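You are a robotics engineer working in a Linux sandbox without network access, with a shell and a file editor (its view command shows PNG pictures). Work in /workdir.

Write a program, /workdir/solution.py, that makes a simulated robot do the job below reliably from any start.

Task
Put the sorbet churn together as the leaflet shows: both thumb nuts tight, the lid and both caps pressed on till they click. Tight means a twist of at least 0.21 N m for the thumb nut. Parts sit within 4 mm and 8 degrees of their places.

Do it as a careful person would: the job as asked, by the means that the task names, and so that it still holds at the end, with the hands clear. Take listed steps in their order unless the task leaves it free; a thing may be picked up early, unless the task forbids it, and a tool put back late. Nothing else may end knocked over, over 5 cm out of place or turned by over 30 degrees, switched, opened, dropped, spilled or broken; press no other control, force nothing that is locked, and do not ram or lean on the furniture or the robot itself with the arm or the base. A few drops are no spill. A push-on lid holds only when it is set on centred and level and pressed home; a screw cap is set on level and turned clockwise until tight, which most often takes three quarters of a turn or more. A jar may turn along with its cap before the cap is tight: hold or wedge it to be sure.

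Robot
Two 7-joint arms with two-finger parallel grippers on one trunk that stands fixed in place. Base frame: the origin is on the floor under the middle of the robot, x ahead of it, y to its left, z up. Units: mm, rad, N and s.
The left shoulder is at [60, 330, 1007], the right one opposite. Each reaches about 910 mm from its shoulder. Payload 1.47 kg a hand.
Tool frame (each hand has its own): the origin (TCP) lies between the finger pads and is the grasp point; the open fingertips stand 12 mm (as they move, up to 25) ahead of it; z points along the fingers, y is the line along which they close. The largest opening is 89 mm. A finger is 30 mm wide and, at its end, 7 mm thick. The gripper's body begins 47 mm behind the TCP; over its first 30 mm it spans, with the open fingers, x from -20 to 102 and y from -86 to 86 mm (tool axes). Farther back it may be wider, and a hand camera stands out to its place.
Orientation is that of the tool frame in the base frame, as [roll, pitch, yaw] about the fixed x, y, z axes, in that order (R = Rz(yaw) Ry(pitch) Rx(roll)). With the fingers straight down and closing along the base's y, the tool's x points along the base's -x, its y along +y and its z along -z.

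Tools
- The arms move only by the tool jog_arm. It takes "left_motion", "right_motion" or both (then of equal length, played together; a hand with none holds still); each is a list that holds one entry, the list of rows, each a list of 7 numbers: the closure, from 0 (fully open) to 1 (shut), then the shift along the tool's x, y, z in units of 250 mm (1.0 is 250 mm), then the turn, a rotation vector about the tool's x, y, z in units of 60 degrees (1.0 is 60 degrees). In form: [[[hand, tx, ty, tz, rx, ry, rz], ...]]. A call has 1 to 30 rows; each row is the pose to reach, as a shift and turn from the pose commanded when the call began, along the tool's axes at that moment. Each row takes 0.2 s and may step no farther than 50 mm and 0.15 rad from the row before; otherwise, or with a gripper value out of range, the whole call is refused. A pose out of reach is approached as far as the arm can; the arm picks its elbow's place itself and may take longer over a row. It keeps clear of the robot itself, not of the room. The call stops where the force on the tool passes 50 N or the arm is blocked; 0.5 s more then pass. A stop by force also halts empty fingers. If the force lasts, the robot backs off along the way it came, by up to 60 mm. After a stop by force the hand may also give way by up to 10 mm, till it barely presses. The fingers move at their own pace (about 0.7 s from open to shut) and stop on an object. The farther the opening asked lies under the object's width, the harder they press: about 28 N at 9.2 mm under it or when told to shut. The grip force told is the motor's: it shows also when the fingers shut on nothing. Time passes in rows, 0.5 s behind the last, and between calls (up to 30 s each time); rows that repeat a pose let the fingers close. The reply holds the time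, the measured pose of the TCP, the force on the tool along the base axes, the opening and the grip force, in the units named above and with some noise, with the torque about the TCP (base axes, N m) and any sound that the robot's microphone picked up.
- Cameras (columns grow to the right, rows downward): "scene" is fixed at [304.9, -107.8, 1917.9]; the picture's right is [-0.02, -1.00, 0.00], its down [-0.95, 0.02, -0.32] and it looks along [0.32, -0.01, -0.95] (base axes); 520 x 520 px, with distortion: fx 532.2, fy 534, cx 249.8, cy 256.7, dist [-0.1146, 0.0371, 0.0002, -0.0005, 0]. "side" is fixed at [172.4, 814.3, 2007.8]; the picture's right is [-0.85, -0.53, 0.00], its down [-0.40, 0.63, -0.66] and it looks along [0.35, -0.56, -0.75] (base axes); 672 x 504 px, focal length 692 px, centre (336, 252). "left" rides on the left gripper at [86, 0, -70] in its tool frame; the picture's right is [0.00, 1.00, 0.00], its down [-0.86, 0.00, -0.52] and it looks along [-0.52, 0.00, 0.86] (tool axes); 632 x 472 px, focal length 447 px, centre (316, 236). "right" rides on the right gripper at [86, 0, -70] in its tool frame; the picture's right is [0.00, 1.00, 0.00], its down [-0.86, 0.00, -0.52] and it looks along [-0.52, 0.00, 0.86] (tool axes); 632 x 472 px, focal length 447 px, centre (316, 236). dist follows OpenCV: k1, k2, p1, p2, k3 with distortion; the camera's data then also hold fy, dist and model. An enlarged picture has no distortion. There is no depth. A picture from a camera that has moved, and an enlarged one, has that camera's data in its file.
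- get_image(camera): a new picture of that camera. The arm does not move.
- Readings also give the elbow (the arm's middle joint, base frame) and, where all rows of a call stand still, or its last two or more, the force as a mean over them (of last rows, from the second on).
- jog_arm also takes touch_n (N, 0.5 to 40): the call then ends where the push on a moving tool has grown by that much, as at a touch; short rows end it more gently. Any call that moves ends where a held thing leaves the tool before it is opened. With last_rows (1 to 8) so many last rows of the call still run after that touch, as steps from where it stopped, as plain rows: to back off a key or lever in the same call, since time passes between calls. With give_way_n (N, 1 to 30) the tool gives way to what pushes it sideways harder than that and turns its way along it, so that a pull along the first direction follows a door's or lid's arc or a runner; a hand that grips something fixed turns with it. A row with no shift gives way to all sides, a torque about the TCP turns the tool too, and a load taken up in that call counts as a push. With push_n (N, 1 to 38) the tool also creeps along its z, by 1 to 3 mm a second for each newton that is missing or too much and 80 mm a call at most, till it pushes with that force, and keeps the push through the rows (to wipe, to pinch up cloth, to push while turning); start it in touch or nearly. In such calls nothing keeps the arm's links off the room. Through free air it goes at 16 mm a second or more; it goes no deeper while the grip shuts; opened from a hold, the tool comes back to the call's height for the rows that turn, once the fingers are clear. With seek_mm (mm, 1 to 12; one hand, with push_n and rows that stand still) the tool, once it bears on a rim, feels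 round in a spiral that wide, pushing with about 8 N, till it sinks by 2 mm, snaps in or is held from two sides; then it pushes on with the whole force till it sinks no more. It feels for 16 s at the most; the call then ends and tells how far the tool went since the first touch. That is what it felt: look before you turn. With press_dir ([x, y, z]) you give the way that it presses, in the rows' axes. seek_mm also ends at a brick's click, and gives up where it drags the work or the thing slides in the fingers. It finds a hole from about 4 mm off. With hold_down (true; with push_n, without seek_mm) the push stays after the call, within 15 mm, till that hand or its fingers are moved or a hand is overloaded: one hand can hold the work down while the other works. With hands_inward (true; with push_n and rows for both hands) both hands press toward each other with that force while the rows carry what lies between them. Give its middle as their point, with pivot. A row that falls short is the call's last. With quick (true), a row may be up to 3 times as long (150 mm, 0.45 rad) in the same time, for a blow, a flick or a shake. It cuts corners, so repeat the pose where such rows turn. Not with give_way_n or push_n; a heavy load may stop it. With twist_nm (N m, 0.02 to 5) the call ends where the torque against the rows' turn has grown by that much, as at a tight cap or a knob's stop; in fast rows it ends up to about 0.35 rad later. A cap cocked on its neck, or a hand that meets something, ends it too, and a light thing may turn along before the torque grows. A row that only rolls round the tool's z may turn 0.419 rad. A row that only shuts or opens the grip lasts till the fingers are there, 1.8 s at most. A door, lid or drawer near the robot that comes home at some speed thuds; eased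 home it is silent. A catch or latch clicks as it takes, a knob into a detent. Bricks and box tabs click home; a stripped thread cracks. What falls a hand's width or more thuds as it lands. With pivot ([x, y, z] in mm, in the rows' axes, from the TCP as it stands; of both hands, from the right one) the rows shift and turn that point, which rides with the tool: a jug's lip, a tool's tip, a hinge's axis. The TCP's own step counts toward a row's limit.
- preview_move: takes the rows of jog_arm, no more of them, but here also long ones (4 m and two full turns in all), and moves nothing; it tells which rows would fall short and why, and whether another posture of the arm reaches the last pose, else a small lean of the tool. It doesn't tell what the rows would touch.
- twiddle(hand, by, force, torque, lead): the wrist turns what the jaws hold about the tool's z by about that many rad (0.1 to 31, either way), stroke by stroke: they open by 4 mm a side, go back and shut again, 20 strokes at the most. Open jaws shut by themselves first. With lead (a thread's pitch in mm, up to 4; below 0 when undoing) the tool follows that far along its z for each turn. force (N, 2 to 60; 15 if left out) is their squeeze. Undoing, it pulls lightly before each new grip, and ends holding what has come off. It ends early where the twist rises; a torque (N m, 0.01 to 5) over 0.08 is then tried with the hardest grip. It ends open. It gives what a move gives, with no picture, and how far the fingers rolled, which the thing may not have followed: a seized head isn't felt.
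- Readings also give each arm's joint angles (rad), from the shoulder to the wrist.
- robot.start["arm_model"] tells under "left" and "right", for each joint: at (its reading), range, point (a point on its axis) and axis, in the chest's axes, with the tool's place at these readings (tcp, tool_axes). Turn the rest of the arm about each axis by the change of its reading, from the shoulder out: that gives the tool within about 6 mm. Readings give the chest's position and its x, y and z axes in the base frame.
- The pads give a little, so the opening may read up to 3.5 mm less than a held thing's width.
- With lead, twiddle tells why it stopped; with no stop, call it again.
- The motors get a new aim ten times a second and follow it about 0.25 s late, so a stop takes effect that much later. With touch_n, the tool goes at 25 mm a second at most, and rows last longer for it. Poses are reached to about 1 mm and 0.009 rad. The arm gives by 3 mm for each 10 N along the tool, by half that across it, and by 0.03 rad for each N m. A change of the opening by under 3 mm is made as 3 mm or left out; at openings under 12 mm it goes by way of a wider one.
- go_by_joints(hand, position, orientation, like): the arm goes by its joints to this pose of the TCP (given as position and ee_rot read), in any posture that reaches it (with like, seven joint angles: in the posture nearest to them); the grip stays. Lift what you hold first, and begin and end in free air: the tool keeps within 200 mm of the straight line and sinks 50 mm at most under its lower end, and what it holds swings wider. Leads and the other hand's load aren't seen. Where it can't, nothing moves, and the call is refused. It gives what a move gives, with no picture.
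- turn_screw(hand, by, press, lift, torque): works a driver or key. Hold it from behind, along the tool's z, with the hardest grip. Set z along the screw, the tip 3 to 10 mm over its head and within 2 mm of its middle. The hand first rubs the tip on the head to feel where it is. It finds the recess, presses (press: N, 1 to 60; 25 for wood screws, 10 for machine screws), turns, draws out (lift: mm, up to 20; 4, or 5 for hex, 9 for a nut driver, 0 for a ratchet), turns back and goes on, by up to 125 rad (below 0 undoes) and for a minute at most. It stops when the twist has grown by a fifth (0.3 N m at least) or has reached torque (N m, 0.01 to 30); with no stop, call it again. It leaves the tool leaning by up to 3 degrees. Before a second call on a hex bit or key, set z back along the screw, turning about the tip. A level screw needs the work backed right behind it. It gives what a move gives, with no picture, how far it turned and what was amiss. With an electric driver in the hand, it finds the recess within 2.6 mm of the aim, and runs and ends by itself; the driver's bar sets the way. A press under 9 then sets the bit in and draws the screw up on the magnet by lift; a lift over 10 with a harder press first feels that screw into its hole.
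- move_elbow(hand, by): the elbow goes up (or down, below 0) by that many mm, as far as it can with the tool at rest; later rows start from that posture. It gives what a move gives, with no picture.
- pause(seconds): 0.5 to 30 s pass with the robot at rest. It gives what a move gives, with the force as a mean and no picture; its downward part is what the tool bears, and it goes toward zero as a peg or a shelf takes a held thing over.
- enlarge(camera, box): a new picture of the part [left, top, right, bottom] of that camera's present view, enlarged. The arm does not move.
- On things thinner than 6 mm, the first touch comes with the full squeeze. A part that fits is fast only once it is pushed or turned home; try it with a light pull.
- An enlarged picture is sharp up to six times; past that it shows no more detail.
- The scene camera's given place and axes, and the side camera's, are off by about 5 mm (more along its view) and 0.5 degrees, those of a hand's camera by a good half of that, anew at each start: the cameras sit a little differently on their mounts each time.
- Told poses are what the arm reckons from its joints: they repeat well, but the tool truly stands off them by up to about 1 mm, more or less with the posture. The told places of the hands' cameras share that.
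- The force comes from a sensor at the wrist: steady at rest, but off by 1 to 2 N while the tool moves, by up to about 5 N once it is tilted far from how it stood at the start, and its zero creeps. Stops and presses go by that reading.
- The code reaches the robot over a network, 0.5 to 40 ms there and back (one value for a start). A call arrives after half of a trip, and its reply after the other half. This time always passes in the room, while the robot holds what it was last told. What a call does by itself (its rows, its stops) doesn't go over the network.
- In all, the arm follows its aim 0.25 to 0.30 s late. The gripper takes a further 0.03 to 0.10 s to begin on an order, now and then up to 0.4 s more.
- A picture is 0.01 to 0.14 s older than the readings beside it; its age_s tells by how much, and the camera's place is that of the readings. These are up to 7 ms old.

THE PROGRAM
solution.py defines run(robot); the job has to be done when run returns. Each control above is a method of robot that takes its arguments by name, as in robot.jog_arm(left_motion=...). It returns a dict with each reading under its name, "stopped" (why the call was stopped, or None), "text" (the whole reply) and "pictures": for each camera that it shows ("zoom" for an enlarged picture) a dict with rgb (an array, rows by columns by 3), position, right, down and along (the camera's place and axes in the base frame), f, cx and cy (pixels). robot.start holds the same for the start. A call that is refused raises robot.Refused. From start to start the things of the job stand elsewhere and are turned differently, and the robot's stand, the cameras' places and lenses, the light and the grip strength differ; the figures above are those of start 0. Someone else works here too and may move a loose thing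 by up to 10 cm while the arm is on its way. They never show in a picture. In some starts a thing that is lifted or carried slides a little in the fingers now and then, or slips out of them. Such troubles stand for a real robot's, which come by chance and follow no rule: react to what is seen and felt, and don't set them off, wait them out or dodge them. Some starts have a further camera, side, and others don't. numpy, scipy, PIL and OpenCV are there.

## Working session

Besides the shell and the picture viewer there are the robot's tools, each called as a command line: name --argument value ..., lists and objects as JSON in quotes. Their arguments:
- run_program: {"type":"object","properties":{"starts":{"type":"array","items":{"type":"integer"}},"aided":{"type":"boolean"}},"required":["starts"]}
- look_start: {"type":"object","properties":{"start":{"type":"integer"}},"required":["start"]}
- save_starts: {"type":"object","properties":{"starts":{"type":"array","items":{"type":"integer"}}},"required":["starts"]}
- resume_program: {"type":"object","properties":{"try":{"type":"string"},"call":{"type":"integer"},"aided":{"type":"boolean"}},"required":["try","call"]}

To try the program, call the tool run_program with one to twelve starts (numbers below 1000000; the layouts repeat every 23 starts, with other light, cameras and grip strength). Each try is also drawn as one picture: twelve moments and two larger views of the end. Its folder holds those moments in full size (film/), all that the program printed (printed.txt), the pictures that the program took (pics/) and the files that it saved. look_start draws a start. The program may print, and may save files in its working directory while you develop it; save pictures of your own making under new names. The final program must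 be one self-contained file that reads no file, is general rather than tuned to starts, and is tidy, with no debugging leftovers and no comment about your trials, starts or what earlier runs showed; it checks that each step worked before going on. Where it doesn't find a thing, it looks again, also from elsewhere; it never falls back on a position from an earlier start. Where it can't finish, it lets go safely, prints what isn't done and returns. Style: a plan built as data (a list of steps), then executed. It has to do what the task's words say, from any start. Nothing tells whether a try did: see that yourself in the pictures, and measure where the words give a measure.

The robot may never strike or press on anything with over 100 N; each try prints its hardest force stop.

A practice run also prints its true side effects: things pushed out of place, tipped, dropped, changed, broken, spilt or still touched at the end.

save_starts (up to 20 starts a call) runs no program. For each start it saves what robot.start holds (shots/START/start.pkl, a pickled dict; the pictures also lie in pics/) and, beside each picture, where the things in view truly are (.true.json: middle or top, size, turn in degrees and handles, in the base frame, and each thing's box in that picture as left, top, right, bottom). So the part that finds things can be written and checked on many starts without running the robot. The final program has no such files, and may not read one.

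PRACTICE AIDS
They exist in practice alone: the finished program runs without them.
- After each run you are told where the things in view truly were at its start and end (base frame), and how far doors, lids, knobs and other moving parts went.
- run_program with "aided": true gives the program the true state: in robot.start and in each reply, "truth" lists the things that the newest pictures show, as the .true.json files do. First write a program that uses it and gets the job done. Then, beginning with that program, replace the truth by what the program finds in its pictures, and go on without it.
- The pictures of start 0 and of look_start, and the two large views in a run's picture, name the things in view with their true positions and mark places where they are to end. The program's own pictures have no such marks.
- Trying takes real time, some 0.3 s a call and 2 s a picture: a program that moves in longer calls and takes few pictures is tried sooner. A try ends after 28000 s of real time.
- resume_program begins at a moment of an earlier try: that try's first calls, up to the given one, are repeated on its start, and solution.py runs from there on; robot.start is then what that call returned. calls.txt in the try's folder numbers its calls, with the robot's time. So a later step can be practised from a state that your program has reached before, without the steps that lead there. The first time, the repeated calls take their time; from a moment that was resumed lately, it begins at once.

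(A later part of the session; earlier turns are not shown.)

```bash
        """A picture from straight over the point, by the hand on that side."""
        hand = self.hands[int(point[1] < self.bench.tub.position[1] if self.bench.tub.score else point[1] < 0)]
        poses = [camera_on(vec(*point[:2], TABLE), height, 0, lean) for lean in (PLUMB, 24, 16, 8)]
        self.travel(hand, next((pose for pose in poses if hand.bend(pose) > 22), poses[-1]))
        return self.look(hand)

    def look_over(self, kinds):
        """Seeks these kinds in the pictures of the fixed cameras."""
        for hand in self.hands:
            self.park(hand)
        for camera in ("scene", "side"):
            wanted = [kind for kind in self.bench.missing() if kind in kinds]
            if wanted and camera in self.robot.start["pictures"]:
                view = View(self.robot.get_image(camera=camera)["pictures"][camera])
                for kind in wanted:
                    self.bench.seek(view, kind, rough=True)

    def find(self, kind):
        """The loose things of that kind; if none is known, looks for one all over the table."""
        def loose():
            return [thing for thing in self.bench.known(kind) if thing.state == "loose"]

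        last = [thing.position for thing in self.bench.things
                if thing.kind is kind and thing.state == "loose" and thing.pose is not None]
        sweep = grid((620, 820), (self.bench.sides[0] + 200, self.bench.sides[1] - 150), TABLE, 190)
        for point in [*last, None, *sweep]:
            for thing in loose():
                if thing.rough:
                    self.bench.seek(self.look_down(thing.position), kind)
            if loose():
                break
            if point is None:
                self.look_over([kind])
            else:
                self.bench.seek(self.look_down(point), kind)
        if not loose():
            raise Trouble(f"no {kind.name} is to be seen")
        return loose()

    def find_all(self):
        self.look_over(self.bench.missing())
        if self.bench.known(TRAY):
            span = self.bench.outline()[:, 0, 1]
            self.bench.sides = span.min() - 85, span.max() + 120
        if not self.bench.tub.score:
            self.find(TUB)

    def calibrate_cameras(self):
        """Finds how each hand's camera sits on its mount, from pictures of the tub."""
        tub = self.bench.tub
        if self.calibrated_at is not None and np.abs(gap_to(tub.pose, self.calibrated_at)).max() < 15:
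            return
        for hand in self.hands:
            views = []
            for turn in (0, -50, -100, 50, 100):
                poses = [camera_on(tub.position + 90 * UP, distance, hand.azimuth(tub.pose) + turn, lean)
                         for lean in (22, 31, 12, 38, 2, -12) for distance in (260, 310)]
                poses = [pose for pose in poses if hand.strain(pose) < 25 and self.lowest(hand, pose) > CLEAR_HEIGHT]
                if poses:
                    self.travel(hand, poses[0])
                    views.append(hand.look())
            for offset in [0] + ring_of(9, 0) + ring_of(18, 0, 10) if views else ():
                mount, pose, score = calibrate(views, shifted(tub.pose, offset))
                if score > SURE:
                    break
            else:
                tub.score = 0.0
                self.look_over([TUB])
                raise Trouble("the tub is not where it was seen")
            hand.lens = hand.lens @ mount
            self.bench.put(tub, pose)
            tub.score, tub.rough = score, False
        self.calibrated_at = tub.pose

    def survey(self):
        """Looks at all things from near."""
        for thing in self.bench.known(TRAY) + self.bench.known():
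            if thing.score and thing.rough and thing.kind is not LEAFLET:
                view = self.look_down(thing.position + (15, 0, 0))
                for kind in self.bench.missing():
                    self.bench.seek(view, kind)
        self.bench.things += [Thing(RACK, pack.pose, 1.0, "fixed", False) for pack in self.bench.known(PACK)]

    # Taking and setting down

    def grab(self, kind, goals, lift):
        """Shuts the jaws on a thing of that kind, in a way that suits the goals."""
        grasp = None
        for _ in range(8):
            former, grasp = grasp, self.planner.grasp(self.find(kind), goals(), lift, grasp)
            if grasp is None:
                return None
            hand = grasp.hand
            off = np.abs(gap_to(shifted(grasp.pose, grasp.rise * UP), hand.pose))
            if former is not None and off.max() < 6:
                break
            near = former is not None and off[:2].max() < 30
            self.travel(hand, shifted(grasp.pose, (grasp.rise + (0 if near else 95)) * UP))
            hand.set_jaws(grasp.opening)
            view = self.look(hand)
            if not grasp.thing.score:
                self.bench.seek(view, kind)
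        else:
            raise Trouble(f"the {kind.name} is seen somewhere else each time")
        hand.set_jaws(grasp.opening)
        hand.reset()
        hand.descend(grasp.pose, (grasp.rise - 6, grasp.rise - 14, 0))
        if hand.pose[2, 3] > grasp.pose[2, 3] + 2.5:
            raise Trouble(f"the fingers met something beside the {kind.name}")
        miss = (inverse(hand.pose) @ grasp.pose)[:3, 3] * (1, 0, 1)
        hand.set_jaws(0)
        if not -4 < hand.width - grasp.grip.width < 2.5:
            hand.set_jaws(grasp.opening)
            raise Trouble(f"the jaws did not close on the {kind.name}")
        hand.load, hand.held, hand.load_width = grasp.thing, shifted(grasp.held, miss), hand.width
        hand.load.state = "held"
        return hand

    def pick(self, kind, goals, lift):
        """Lifts a thing of that kind; one that can't be taken straight to a goal is first stood elsewhere."""
        hand = self.grab(kind, goals, lift)
        if hand is None:
            hand = self.grab(kind, lambda: self.planner.free_spots(self.find(kind)[0]), 30)
            if hand is not None:
                hand.shift(30 * UP, 10)
                self.set_down(hand)
                hand = self.grab(kind, goals, lift)
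        if hand is None:
            raise Trouble(f"the {kind.name} can't be gripped where it stands")
        hand.shift(30 * UP, 10)
        return hand

    def release(self, hand, state):
        """Opens the jaws and lifts them clear."""
        thing = hand.load
        thing.pose, thing.state = hand.pose @ hand.held, state
        hand.load = None
        hand.set_jaws(hand.width + 2 * RELEASE_GAP + 1)
        top = thing.position[2] + thing.kind.top
        hand.go(hand.within_reach(shifted(hand.aim, (top + 35 - self.lowest(hand, hand.pose)) * UP)), 15)
        hand.reset()

    def set_down(self, hand):
        """Stands the load on a free spot."""
        thing = hand.load
        spot, _ = self.planner.setting(hand, thing, hand.width, hand.held, self.planner.free_spots(thing), 30)
        if spot is None:
            raise Trouble(f"there is no free spot for the {thing.kind.name}")
        self.travel(hand, shifted(spot @ inverse(hand.held), 25 * UP))
        idle = hand.force
        hand.shift(-40 * UP, 2, touch_n=4)
        hand.relieve(idle)
        self.release(hand, "loose")
        thing.pose = spot

    def draw_tub(self):
        """Slides the tub to where each hand reaches the post on its side."""
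        tub = self.find(TUB)[0]
        for _ in range(3):
            spot = self.planner.tub_spot()
            if spot is None:
                break
            hand = self.grab(TUB, lambda: [slide(tub.pose, spot)[-1]], 0)
            if hand is None:
                raise Trouble("the tub can't be gripped")
            way = [pose @ inverse(hand.held) for pose in slide(tub.pose, spot)]
            hand.follow([shifted(pose, 1.5 * UP) for pose in way] + [way[-1]])
            self.release(hand, "loose")
            tub.pose = upright(*tub.position[:2], TABLE, yaw_of(tub.pose))
            self.look_down(tub.position)
            if apart(self.find(TUB)[0].pose, spot) < 8:
                break
        tub.pose = min(TUB.alike(tub.pose), key=lambda pose: abs(wrap(yaw_of(pose) - 90)))

    # Fitting

    def seats(self, fit):
        self.find(TUB)
        base = self.bench.fitted(fit.on).pose
        return [alike for yaw in fit.yaws for alike in fit.kind.alike(base @ upright(*fit.seat, yaw))]

    def gates(self, fit, seat):
        return [frame(apply(self.bench.fitted(guide).pose, point), seat[:3, :3]) for guide, point in fit.gates]

    def fit_part(self, fit):
        seat = self.seats(fit)[0]
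        lift = (self.gates(fit, seat)[0] - seat)[2, 3] + 15
        hand = self.pick(fit.kind, lambda: self.seats(fit), lift)
        for attempt in range(3):
            seat = self.take_aim(hand, fit, lift)
            if self.insert(hand, fit, seat):
                break
            hand.go(hand.within_reach(shifted(seat @ inverse(hand.held), lift * UP)), 5)
        else:
            raise Trouble(f"the {fit.kind.name} does not go in")
        part = hand.load
        self.release(hand, "fitted")
        part.pose = frame((*part.position[:2], seat[2, 3]), part.pose[:3, :3])
        self.check_fitted(hand, part, seat)

    def take_aim(self, hand, fit, lift):
        """Looks at the load and its place in one picture; gives the seat to go for."""
        for _ in range(3):
            seat, _ = self.planner.setting(hand, hand.load, hand.width, hand.held, self.seats(fit), lift)
            if seat is None:
                raise Trouble(f"the {fit.kind.name} can't be brought to its place")
            over = shifted(self.gates(fit, seat)[0], 15 * UP) @ inverse(hand.held)
            stands = [shifted(over, fit.aside[0] * toward(yaw_of(over)) + side * fit.aside[1] * over[:3, 1])
                      for side in (1, -1)]
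            self.travel(hand, max(stands, key=hand.margin))
            view = self.look(hand)
            if not self.bench.tub.score:
                self.bench.seek(view, TUB)
                continue
            for guide in dict.fromkeys([guide for guide, _ in fit.gates] + [fit.on]):
                if guide is not TUB:
                    self.bench.refit(view, self.bench.fitted(guide), guide.play, 2.0, 0.4)
            before, seat = seat, min(self.seats(fit), key=lambda pose: np.abs(gap_to(pose, seat)).max())
            if np.abs(gap_to(seat, before)).max() < 8:
                return seat
        raise Trouble("the tub is seen somewhere else each time")

    def insert(self, hand, fit, seat):
        """Brings the load down through the gates to its seat; tells whether it got there."""
        gates = self.gates(fit, seat)
        axis, tool = seat[:3, 2], inverse(hand.held)
        hand.reset()
        hand.heard = ""
        hand.go(shifted(gates[0] @ tool, 12 * UP), 10)
        idle = hand.force
        hand.descend(gates[0] @ tool, (8, 4))
        for gate in gates:
            if self.height_over(hand, gate) > 0.5 and not self.sink(hand, nudged(gate @ tool, hand.trim), gate, idle):
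                return False
        beyond = shifted(hand.aim, -(self.height_over(hand, seat) + 4) * axis)
        if not self.sink(hand, beyond, seat, idle, 5.0 if fit.click else 2.5):
            return False
        for newtons in (12, 18, 24) if fit.click else ():
            hand.press(newtons)
            if "snap" in hand.heard:
                break
        hand.relieve(idle)
        return "snap" in hand.heard or not fit.click

    @staticmethod
    def height_over(hand, goal):
        return (hand.pose @ hand.held - goal)[2, 3]

    def sink(self, hand, aim, goal, idle, slack=1.5):
        """Lowers the tool toward its aim, easing the load past edges; tells whether it reached the goal."""
        hand.follow(hand.between(hand.aim, aim, 2.0), touch_n=5)
        for search in ({}, {}, {"seek_mm": 3}):
            before = self.height_over(hand, goal)
            if before < slack or "snap" in hand.heard:
                return True
            hand.press(8, **search)
            hand.relieve(idle)
            if slack < self.height_over(hand, goal) < before - 1:
                hand.shift((aim - hand.pose)[2, 3] * goal[:3, 2], 2.0, touch_n=5)
        return self.height_over(hand, goal) < slack

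    def check_fitted(self, hand, part, seat):
        view = self.look(hand)
        self.bench.refit(view, part, part.kind.play, 3.0, 0.4)

    # Nuts

    def nut_for(self, hand):
        post = post_of(self.bench.tub.pose, hand)
        return min((part for part in self.bench.churn() if part.kind is NUT), key=lambda nut: apart(nut.pose, frame(post)))

    def straddle(self, hand, headings, lean, gap, alone=True):
        """Lowers the open jaws round the nut on that hand's side; gives the nut's height over the bar."""
        def tool(heading):
            return upright(*nut.position, heading + 90) @ hold_pose(NUT.grips[0], 0, 5.5, lean, 0)

        self.find(TUB)
        nut = self.nut_for(hand)
        heading = min(headings, key=lambda heading: hand.strain(tool(heading)) + headings.index(heading))
        self.travel(hand, shifted(tool(heading), 40 * UP), alone)
        hand.set_jaws(NUT.grips[0].width + 2 * gap)
        view = self.look(hand)
        if not self.bench.tub.score:
            raise Trouble("the tub is not where it was")
        post = post_of(self.bench.tub.pose, hand)
        finds = [refine(view, NUT, frame(post + height * UP), self.bench.solids([nut]), (0.4, 0.4, 2, 1, 1, 0.01), 2.5)
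                 for height in BAR_TOP + np.arange(0, 13, 3)]
        pose, score = max(finds, key=lambda find: find[1])
        if score < 0.45:
            raise Trouble("the thumb nut is not on its post")
        nut.pose = frame((*post[:2], pose[2, 3]))
        hand.reset()
        hand.descend(tool(heading), (30, 22, 0))
        if hand.pose[2, 3] > tool(heading)[2, 3] + 3:
            raise Trouble("the fingers met the thumb nut")
        return pose[2, 3] - post[2] - BAR_TOP

    def run_nut_down(self, side):
        """Spins a nut down its stud until it bears on the bar."""
        hand, bore = self.hands[side], False
        for _ in range(7):
            height = self.straddle(hand, [hand.azimuth(self.nut_for(hand).pose)], 0, 5)
            if bore and height < 1.5:
                return
            reply = hand.call("twiddle", hand=hand.name, by=20.0, force=8.0, torque=0.07, lead=PITCH)
            bore = "twist" in reply["text"]
            hand.opening = hand.width
            hand.reset()
            hand.set_jaws(NUT.grips[0].width + 10)
            hand.shift(40 * UP, 15)
            hand.unwind()
        raise Trouble("the thumb nut does not run down")

    def twist(self, hand):
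        """The clockwise torque on the tool, as a mean."""
        readings = []
        for _ in range(3):
            hand.call("pause", seconds=0.5)
            readings.append(hand.torque[2])
        return np.mean(readings)

    def tighten_nut(self, side):
        """Turns a nut tight while the other hand's open jaws keep the tub from turning along."""
        hand, helper = self.hands[side], self.hands[1 - side]
        outward = bearing(post_of(self.bench.tub.pose, helper) - self.bench.tub.position)
        self.straddle(helper, [outward + turn for turn in (0, 15, -15, 30, -30, 45, -45)], -10, 2)
        for start in (30, 15, 40):
            self.straddle(hand, [hand.azimuth(self.nut_for(hand).pose) + start], 0, 5, alone=False)
            idle = (self.twist(hand) + self.twist(hand)) / 2
            hand.set_jaws(0)
            torques = [0.0]
            while len(torques) < 24 and min(torques[-2:]) < TIGHT:
                hand.follow([nudged(hand.aim, vec(0, 0, 0, 0, 0, -3 if torques[-1] < TIGHT else -0.5))] * 2)
                torques.append(self.twist(hand) - idle)
            hand.set_jaws(NUT.grips[0].width + 10)
            hand.shift(40 * UP, 15)
            if np.sort(torques)[-3:].mean() > TIGHT - 0.04:
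                helper.shift(40 * UP, 15)
                return
        raise Trouble("the thumb nut does not get tight")

    # Trouble

    def recover(self):
        """Brings the hands back to rest, empty."""
        for hand in self.hands:
            hand.reset()
            if hand.load and hand.width < hand.load_width - 5:
                hand.load.state, hand.load.score, hand.load = "loose", 0.0, None
            if hand.load is self.bench.tub:
                self.release(hand, "loose")
            elif hand.load:
                self.set_down(hand)
            elif not hand.resting:
                hand.set_jaws(hand.width + 4)
        for hand in self.hands:
            self.park(hand)

    def finish(self):
        for hand in self.hands:
            self.park(hand)


def pack_fit(yaw):
    x, y, _ = SLOT * toward(yaw)
    return Fit(PACK, TUB, (x, y, 14), [(TUB, (x, y, 87))], (yaw + 90,))


def nut_fit(x):
    return Fit(NUT, TUB, (x, 0, 151.7), [(TUB, (x, 0, 159))])


OVER_PADDLE = PADDLE, (0, 0, 156)
OVER_PIN = CRANK, (CRANK_THROW, 0, 59)

PLAN = [
    ("find the things", Job.find_all),
    ("calibrate the hand cameras", Job.calibrate_cameras),
    ("look at the parts", Job.survey),
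    ("draw the tub within reach", Job.draw_tub),
    ("check the hand cameras", Job.calibrate_cameras),
    ("canister into the tub", Job.fit_part, Fit(CANISTER, TUB, (0, 0, 14), [(TUB, (0, 0, 87))])),
    *((f"freezer pack {number} into its slot", Job.fit_part, pack_fit(yaw))
      for number, yaw in enumerate((45, 315, 135, 225), 1)),
    ("paddle into the canister", Job.fit_part, Fit(PADDLE, TUB, (0, 0, 18), [(CANISTER, (0, 0, 103))])),
    ("lid pressed on", Job.fit_part,
     Fit(LID, TUB, (0, 0, 108), [OVER_PADDLE, (PADDLE, (0, 0, 141)), (CANISTER, (0, 0, 103))],
         aside=(-58, 0), click=True)),
    ("cross bar over the posts", Job.fit_part,
     Fit(BAR, TUB, (0, 0, 132), [OVER_PADDLE, (PADDLE, (0, 0, 142)), (TUB, (0, 0, 158))], aside=(0, 32))),
    ("left thumb nut onto its stud", Job.fit_part, nut_fit(POST)),
    ("left thumb nut run down", Job.run_nut_down, 0),
    ("right thumb nut onto its stud", Job.fit_part, nut_fit(-POST)),
    ("right thumb nut run down", Job.run_nut_down, 1),
    ("right thumb nut tight", Job.tighten_nut, 1),
    ("left thumb nut tight", Job.tighten_nut, 0),
    ("crank onto the paddle", Job.fit_part,
     Fit(CRANK, PADDLE, (0, 0, 128.5), [OVER_PADDLE, (PADDLE, (0, 0, 145.5))], (0, 180), aside=(0, 28))),
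    ("red cap pressed onto the hub", Job.fit_part, Fit(HUB_CAP, TUB, (0, 0, 162), [OVER_PADDLE], click=True)),
    ("wooden grip onto the pin", Job.fit_part, Fit(HANDLE, CRANK, (CRANK_THROW, 0, 9.5), [OVER_PIN])),
    ("green cap pressed onto the pin", Job.fit_part,
     Fit(GRIP_CAP, CRANK, (CRANK_THROW, 0, 46.3), [OVER_PIN], click=True)),
    ("hands clear", Job.finish),
]


def attempt(job, name, action, *arguments, tries=4):
    """Carries out one step, anew after each trouble; tells whether it is done."""
    for _ in range(tries):
        try:
            action(job, *arguments)
            return True
        except Trouble as trouble:
            print(f"{name}: {trouble}")
        try:
            job.recover()
        except Trouble as trouble:
            print(f"while backing off: {trouble}")
    return False


def run(robot):
    job = Job(robot)
    for number, step in enumerate(PLAN):
        if not attempt(job, *step):
            print("Not done:", "; ".join(name for name, *_ in PLAN[number:]))
            return
    print("The churn is put together.")
E
python3 - <<'E'
s=open('p2_parts.py').read()
s=s.replace('''    def alike(self, pose):''','''    @property
    def play(self):
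        """How far it may shift and turn once it is fitted."""
        tilt = min(1.5, math.degrees(1.2 / self.top))
        return 1.0, 1.0, 0.3, tilt, tilt, 4.0

    def alike(self, pose):''')
open('p2_parts.py','w').write(s)
s=open('p4_hand.py').read()
s=s.replace('''        self.heard = ""
        self.lens''','''        self.load_width = 0.0
        self.heard = ""
        self.lens''')
open('p4_hand.py','w').write(s)
E
cat > hooks.py <<'E'


# ---- dev hooks (never part of the final program)
import pickle, time, traceback, copy
np.set_printoptions(precision=1,suppress=True,linewidth=200)
LOG=open('log.txt','w');NOW=[0.0,0];TRUTH=[[]];VIEWS=[];T0=time.time()
NAMES={'tub':'churn tub','canister':'steel canister','paddle':'churn paddle','lid':'canister lid','tray':'baking tray'}
def log(*a): print(f'{NOW[0]:5.0f} #{NOW[1]}',*a,file=LOG,flush=True)
def terr(kind,pose):
    tt=[x for x in TRUTH[0] if x['name']==NAMES.get(kind.name,kind.name)]
    if not tt: return ''
    c=apply(pose,(24.5 if kind is CRANK else 0,0,kind.top/2))
    x=min(tt,key=lambda x:np.linalg.norm(c-x['centre']))
    return f"err{c-x['centre']}"+(f" yaw{wrap(yaw_of(pose)-x['yaw'],kind.period):.1f}" if kind.period else '')+(f" T{x['tilt']}" if x['tilt'] else '')
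class Spy:
    def __init__(s,robot): s.robot=robot;s.start=robot.start;s.Refused=robot.Refused
    def __getattr__(s,name):
        def f(**kw):
            r=getattr(s.robot,name)(**kw);NOW[1]+=1;NOW[0]=r.get('time_s',NOW[0])
            if r.get('pictures') and 'truth' in r: TRUTH[0]=r['truth']
            ex=' | '.join(l for l in r['text'].split('\n') if l and not l.startswith(('left_','right_','time_s','chest','left joints','right joints','hardest','stops so')) and 'as was asked' not in l)
            if ex and name!='get_image': log('      <',name,ex[:330])
            return r
        return f
def wrapm(cls,name,after):
    old=getattr(cls,name)
    def new(self,*a,**k):
        t=time.process_time();r=old(self,*a,**k);after(self,r,time.process_time()-t,*a,**k);return r
    setattr(cls,name,new)
def hp(p): return f'{p[:3,3]} h{yaw_of(p):.0f} t{math.degrees(math.asin(p[2,0])):.0f}'
def things(b,only=lambda t:True): return ' '.join(f"{t.kind.name[-5:]}:{t.score:.2f}{'r'*t.rough}"+(terr(t.kind,t.pose)[3:] if t.score else '') for t in b.things if t.kind is not RACK and only(t))
wrapm(Planner,'grasp',lambda s,r,dt,*a,**k:log('   plan',f'{dt:.1f}s',r and f"{r.hand.name} {hp(r.pose)} open{r.opening:.0f} at{r.grip.at} margin{r.hand.margin(r.pose):.0f} berth{s.berth(r.pose,r.opening,[r.thing]):.1f} score{r.thing.score:.2f} {terr(r.thing.kind,r.thing.pose)}"))
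wrapm(Planner,'tub_spot',lambda s,r,dt:log('   spot',f'{dt:.1f}s',hp(s.bench.tub.pose),'->',r is not None and (hp(r),round(s.post_strain(r),1))))
wrapm(Job,'find_all',lambda s,r,dt:log('   ',f'{dt:.0f}s',things(s.bench),s.bench.sides))
wrapm(Job,'survey',lambda s,r,dt:log('   ',f'{dt:.0f}s',things(s.bench)))
wrapm(Job,'calibrate_cameras',lambda s,r,dt:log('   ',[gap_to(h.lens,LENS) for h in s.hands],things(s.bench,lambda t:t.kind is TUB)))
wrapm(Job,'grab',lambda s,r,dt,*a:r and log('   grabbed w',r.width,'f',r.force))
wrapm(Job,'straddle',lambda s,r,dt,h,*a,**k:log('   straddle',h.name,f'height {r:.1f}',hp(h.pose),h.force,terr(NUT,s.nut_for(h).pose)))
wrapm(Job,'twist',lambda s,r,dt,h:log(f'      twist {r:.3f} h{yaw_of(h.pose):.1f} w{h.width}',h.force))
wrapm(Job,'sink',lambda s,r,dt,h,aim,goal,idle,*a:log('   sink',r,'off',(h.pose@h.held-goal)[:3,3],'f',h.force-idle))
wrapm(Job,'insert',lambda s,r,dt,h,fit,seat:log('   insert',r,'off',(h.pose@h.held-seat)[:3,3],hp(h.pose),'w',h.width))
wrapm(Hand,'press',lambda s,r,dt,n,**k:log('      press',n,k,s.pose[:3,3],s.force))
wrapm(Bench,'seek',lambda s,r,dt,v,kind,rough=False:NOW[0]>40 and log('      seek',f'{dt:.0f}s',things(s,lambda t:t.kind is kind)))
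_refit=Bench.refit
def refit(s,view,thing,spread,reach,least=SEEN):
    before=thing.pose;pose,score=refine(view,thing.kind,thing.pose,s.solids([thing]),spread,reach);r=_refit(s,view,thing,spread,reach,least)
    if thing.state=='fitted' or (thing is s.tub and (not r or np.abs(gap_to(pose,before)).max()>1)): log('      refit',thing.kind.name,f'{score:.2f}','by',gap_to(pose,before),terr(thing.kind,pose))
    return r
Bench.refit=refit
_fig=Job.find_in_grip
def fig(s,hand,view):
    b=hand.held;_fig(s,hand,view);k=hand.load.kind
    log('   in grip',f'{likeness(view,k,hand.load.pose,()):.2f}','by',gap_to(hand.held,b),terr(k,hand.load.pose))
Job.find_in_grip=fig
_look=Job.look
def look(s,hand):
    known=s.bench.known();state=snapshot(s);view=_look(s,hand)
    lost=[t.kind.name for t in known if not t.score]
    if lost: log('      LOST',lost)
    VIEWS.append(dict(call=NOW[1],hand=hand.name,pose=hand.pose,width=hand.width,before=state,after=snapshot(s),truth=TRUTH[0]))
    return view
Job.look=look
def snapshot(job):
    return dict(things=[(t.kind.name,t.pose,t.score,t.state,t.rough) for t in job.bench.things],sides=job.bench.sides,at=job.calibrated_at,
      hands=[(h.lens,h.opening,h.resting,job.bench.things.index(h.load) if h.load else None,h.held,h.load_width) for h in job.hands])
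def restore(job,d):
    K={k.name:k for k in PARTS+(TRAY,LEAFLET,RACK)};b=job.bench
    b.things[:]=[Thing(K[n],*r) for n,*r in d['things']];b.tub=b.things[0];b.sides=d['sides'];job.calibrated_at=d['at']
    for h,(h.lens,h.opening,h.resting,i,h.held,h.load_width) in zip(job.hands,d['hands']): h.load=None if i is None else b.things[i]
STATES={};_attempt=attempt
def attempt(job,name,*a,**k):
    STATES[NOW[1]]=(name,snapshot(job));log(name.upper(),f'(real {time.time()-T0:.0f}s)');return _attempt(job,name,*a,**k)
_init=Trouble.__init__
def init(s,*a): _init(s,*a);log('   TROUBLE',*a)
Trouble.__init__=init
_run=run
RESUME=globals().get('RESUME')
def run(robot):
    try:
        if RESUME:
            name,d=pickle.load(open(f'/workdir/runs/{RESUME[0]}/dev.pkl','rb'))['states'][RESUME[1]] if isinstance(RESUME,tuple) else pickle.loads(RESUME)
            NOW[1]=CALL0;job=Job.__new__(Job);robot.start.setdefault('pictures',{}).update(scene=None);job.__init__(Spy(robot));restore(job,d)
            for step in PLAN[[p[0] for p in PLAN].index(name):]:
                if not attempt(job,*step): print('Not done',step[0]);break
        else: _run(Spy(robot))
    finally:
        log('END',f'(real {time.time()-T0:.0f}s)');pickle.dump(dict(views=VIEWS,states=STATES),open('dev.pkl','wb'))
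E
./build.sh hooks.py; python3 -m pyflakes ../solution.py 2>&1 | head
cat > o5.py <<'E'
exec(open('/workdir/dev/load.py').read())
NAMES={'churn tub':TUB,'steel canister':CANISTER,'churn paddle':PADDLE,'canister lid':LID,'baking tray':TRAY,**{k.name:k for k in PARTS}}
def hp(p): return f'h{yaw_of(p):.0f} t{math.degrees(math.asin(p[2,0])):.0f}'
def truejob(s):
    class Rb: start=start(s)
    job=Job(Rb);b=job.bench;T=true(s)
    for x in T:
        k=NAMES[x['name']]
        if k is TRAY: continue
        t=[t for t in b.things if t.kind is k and not t.score][0];t.pose=upright(*x['centre'][:2],x['foot_top_z'][0],x['yaw']);t.score=1;t.rough=False
        if k is CRANK: t.pose=t.pose@frame((-24.5,0,0))
    tr=[t for t in b.things if t.kind is TRAY];bar=b.known(BAR)[0].pose;can=b.known(CANISTER)[0].pose
    red=b.known(HUB_CAP)[0].pose
    tr[0].pose=red@frame((-118,-22,-4));tr[1].pose=can@frame((-60,-48,-4))
    for t in tr: t.score=1;t.rough=False
    b.things+=[Thing(RACK,p.pose,1,'fixed',False) for p in b.known(PACK)]
    sp=b.outline()[:,0,1];b.sides=sp.min()-85,sp.max()+120
    return job
if __name__=='__main__':
  for s in map(int,sys.argv[1:]):
    job=truejob(s);b=job.bench;P=job.planner;t0=time.time();out=[]
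    spot=P.tub_spot()
    if spot is not None:
        g=P.grasp([b.tub],[spot],0);out.append(f"tub{b.tub.position[:2].round()}{yaw_of(b.tub.pose):.0f}>{spot[:2,3].round()}{yaw_of(spot):.0f} s{P.post_strain(spot):.0f} {g and g.hand.name[0]+hp(g.pose)}");b.tub.pose=spot
    b.tub.pose=min(TUB.alike(b.tub.pose),key=lambda p:abs(wrap(yaw_of(p)-90)))
    for name,act,*a in PLAN:
        if act is not Job.fit_part: continue
        fit=a[0];seats=job.seats(fit);lift=(job.gates(fit,seats[0])[0]-seats[0])[2,3]+15;t1=time.time()
        g=P.grasp(job.find(fit.kind),seats,lift)
        if g is None:
            out.append(fit.kind.name[-4:]+':NONE');th=job.find(fit.kind)[0];th.pose=seats[0];th.state='fitted';continue
        seat,c=P.setting(g.hand,g.thing,g.grip.width,g.held,seats,lift)
        out.append(f"{fit.kind.name[-4:]}:{g.hand.name[0]}{hp(g.pose)} m{g.hand.margin(g.pose):.0f}"+(f" b{bb:.0f}" if (bb:=P.berth(g.pose,g.opening,[g.thing]))<6 else '')+(f" C{c:.0f}" if c>14 else '')+(f" [{time.time()-t1:.0f}s]" if time.time()-t1>3 else ''))
        g.thing.pose=seat;g.thing.state='fitted'
    print(s,' | '.join(out))
E
python3 o5.py 0 1 7 9 11 14
```

```text
1909 ../solution.py
python3.13: No module named pyflakes
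0 tub[ 627. -128.]-148>[ 607. -118.]-90 s0 rh2 t12 | ster:rh-19 t18 m89 | pack:rh-94 t30 m138 | pack:rh86 t12 m136 | pack:rh-94 t12 m134 C18 | pack:rh86 t30 m126 | ddle:rh11 t18 m91 | lid:lh-57 t18 m168 |  bar:lh-90 t24 m28 b5 |  nut:lh15 t18 m118 |  nut:lh-0 t30 m38 | rank:rh65 t18 m66 b6 |  cap:lh-90 t24 m51 | grip:rh36 t24 m53 |  cap:rh15 t18 m85
1 tub[758.  32.]82>[658.  22.]90 s0 lh-68 t18 | ster:rh2 t18 m131 | pack:rh92 t30 m172 C18 | pack:rh92 t30 m171 | pack:rh92 t12 m169 C17 | pack:rh-88 t30 m159 | ddle:rh32 t18 m113 | lid:lh-2 t12 m171 |  bar:lh-90 t18 m29 b5 |  nut:lh-2 t12 m134 |  nut:lh7 t24 m49 b4 | rank:lh-90 t18 m185 b2 |  cap:lh90 t18 m43 | grip:lh-65 t18 m173 |  cap:lh45 t18 m164
7 tub[679. -69.]9>[639. -69.]90 s0 rh9 t18 | ster:rh-4 t18 m97 | pack:rh-79 t30 m172 | pack:rh-79 t12 m163 | pack:rh-79 t12 m171 C17 | pack:rh-79 t30 m176 | ddle:rh11 t18 m124 | lid:lh-45 t18 m156 |  bar:lh-90 t24 m31 b5 |  nut:lh16 t18 m115 |  nut:lh-75 t24 m218 b3 | rank:lh-91 t24 m174 |  cap:lh-90 t24 m63 | grip:lh1 t24 m60 |  cap:rh15 t18 m54
9 tub[ 717. -195.]-176>[ 627. -145.]130 s0 rh19 t18 | ster:rh-11 t18 m43 | pack:rh-71 t12 m96 C18 | pack:rh-71 t30 m161 | pack:rh-71 t30 m179 | pack:rh-71 t12 m167 | ddle:rh-11 t18 m101 | lid:lh48 t24 m124 |  bar:lh-87 t30 m25 b5 |  nut:lh-21 t18 m78 |  nut:lh63 t36 m42 | rank:rh80 t18 m47 b2 |  cap:lh-57 t24 m54 | grip:lh50 t18 m191 |  cap:rh33 t18 m91
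11 ster:rh-5 t24 m44 | pack:rh-65 t30 m120 | pack:rh-65 t12 m104 | pack:rh-65 t12 m130 C17 | pack:rh-65 t30 m184 | ddle:rh25 t18 m75 | lid:lh0 t12 m150 |  bar:lh-90 t24 m28 b5 |  nut:lh5 t30 m40 |  nut:rh4 t24 m39 b4 | rank:rh86 t18 m67 |  cap:lh-90 t24 m51 | grip:lh-55 t18 m149 |  cap:rh15 t18 m85
14 ster:rh-9 t18 m114 | pack:rh81 t30 m151 | pack:rh81 t12 m143 | pack:rh81 t12 m149 C17 | pack:rh81 t30 m150 | ddle:rh6 t18 m90 | lid:lh5 t12 m168 |  bar:lh-70 t30 m37 b4 |  nut:lh28 t18 m118 |  nut:lh-114 t18 m167 b3 | rank:lh-70 t18 m194 b2 |  cap:lh-70 t24 m53 | grip:lh47 t18 m155 |  cap:lh20 t18 m123
```

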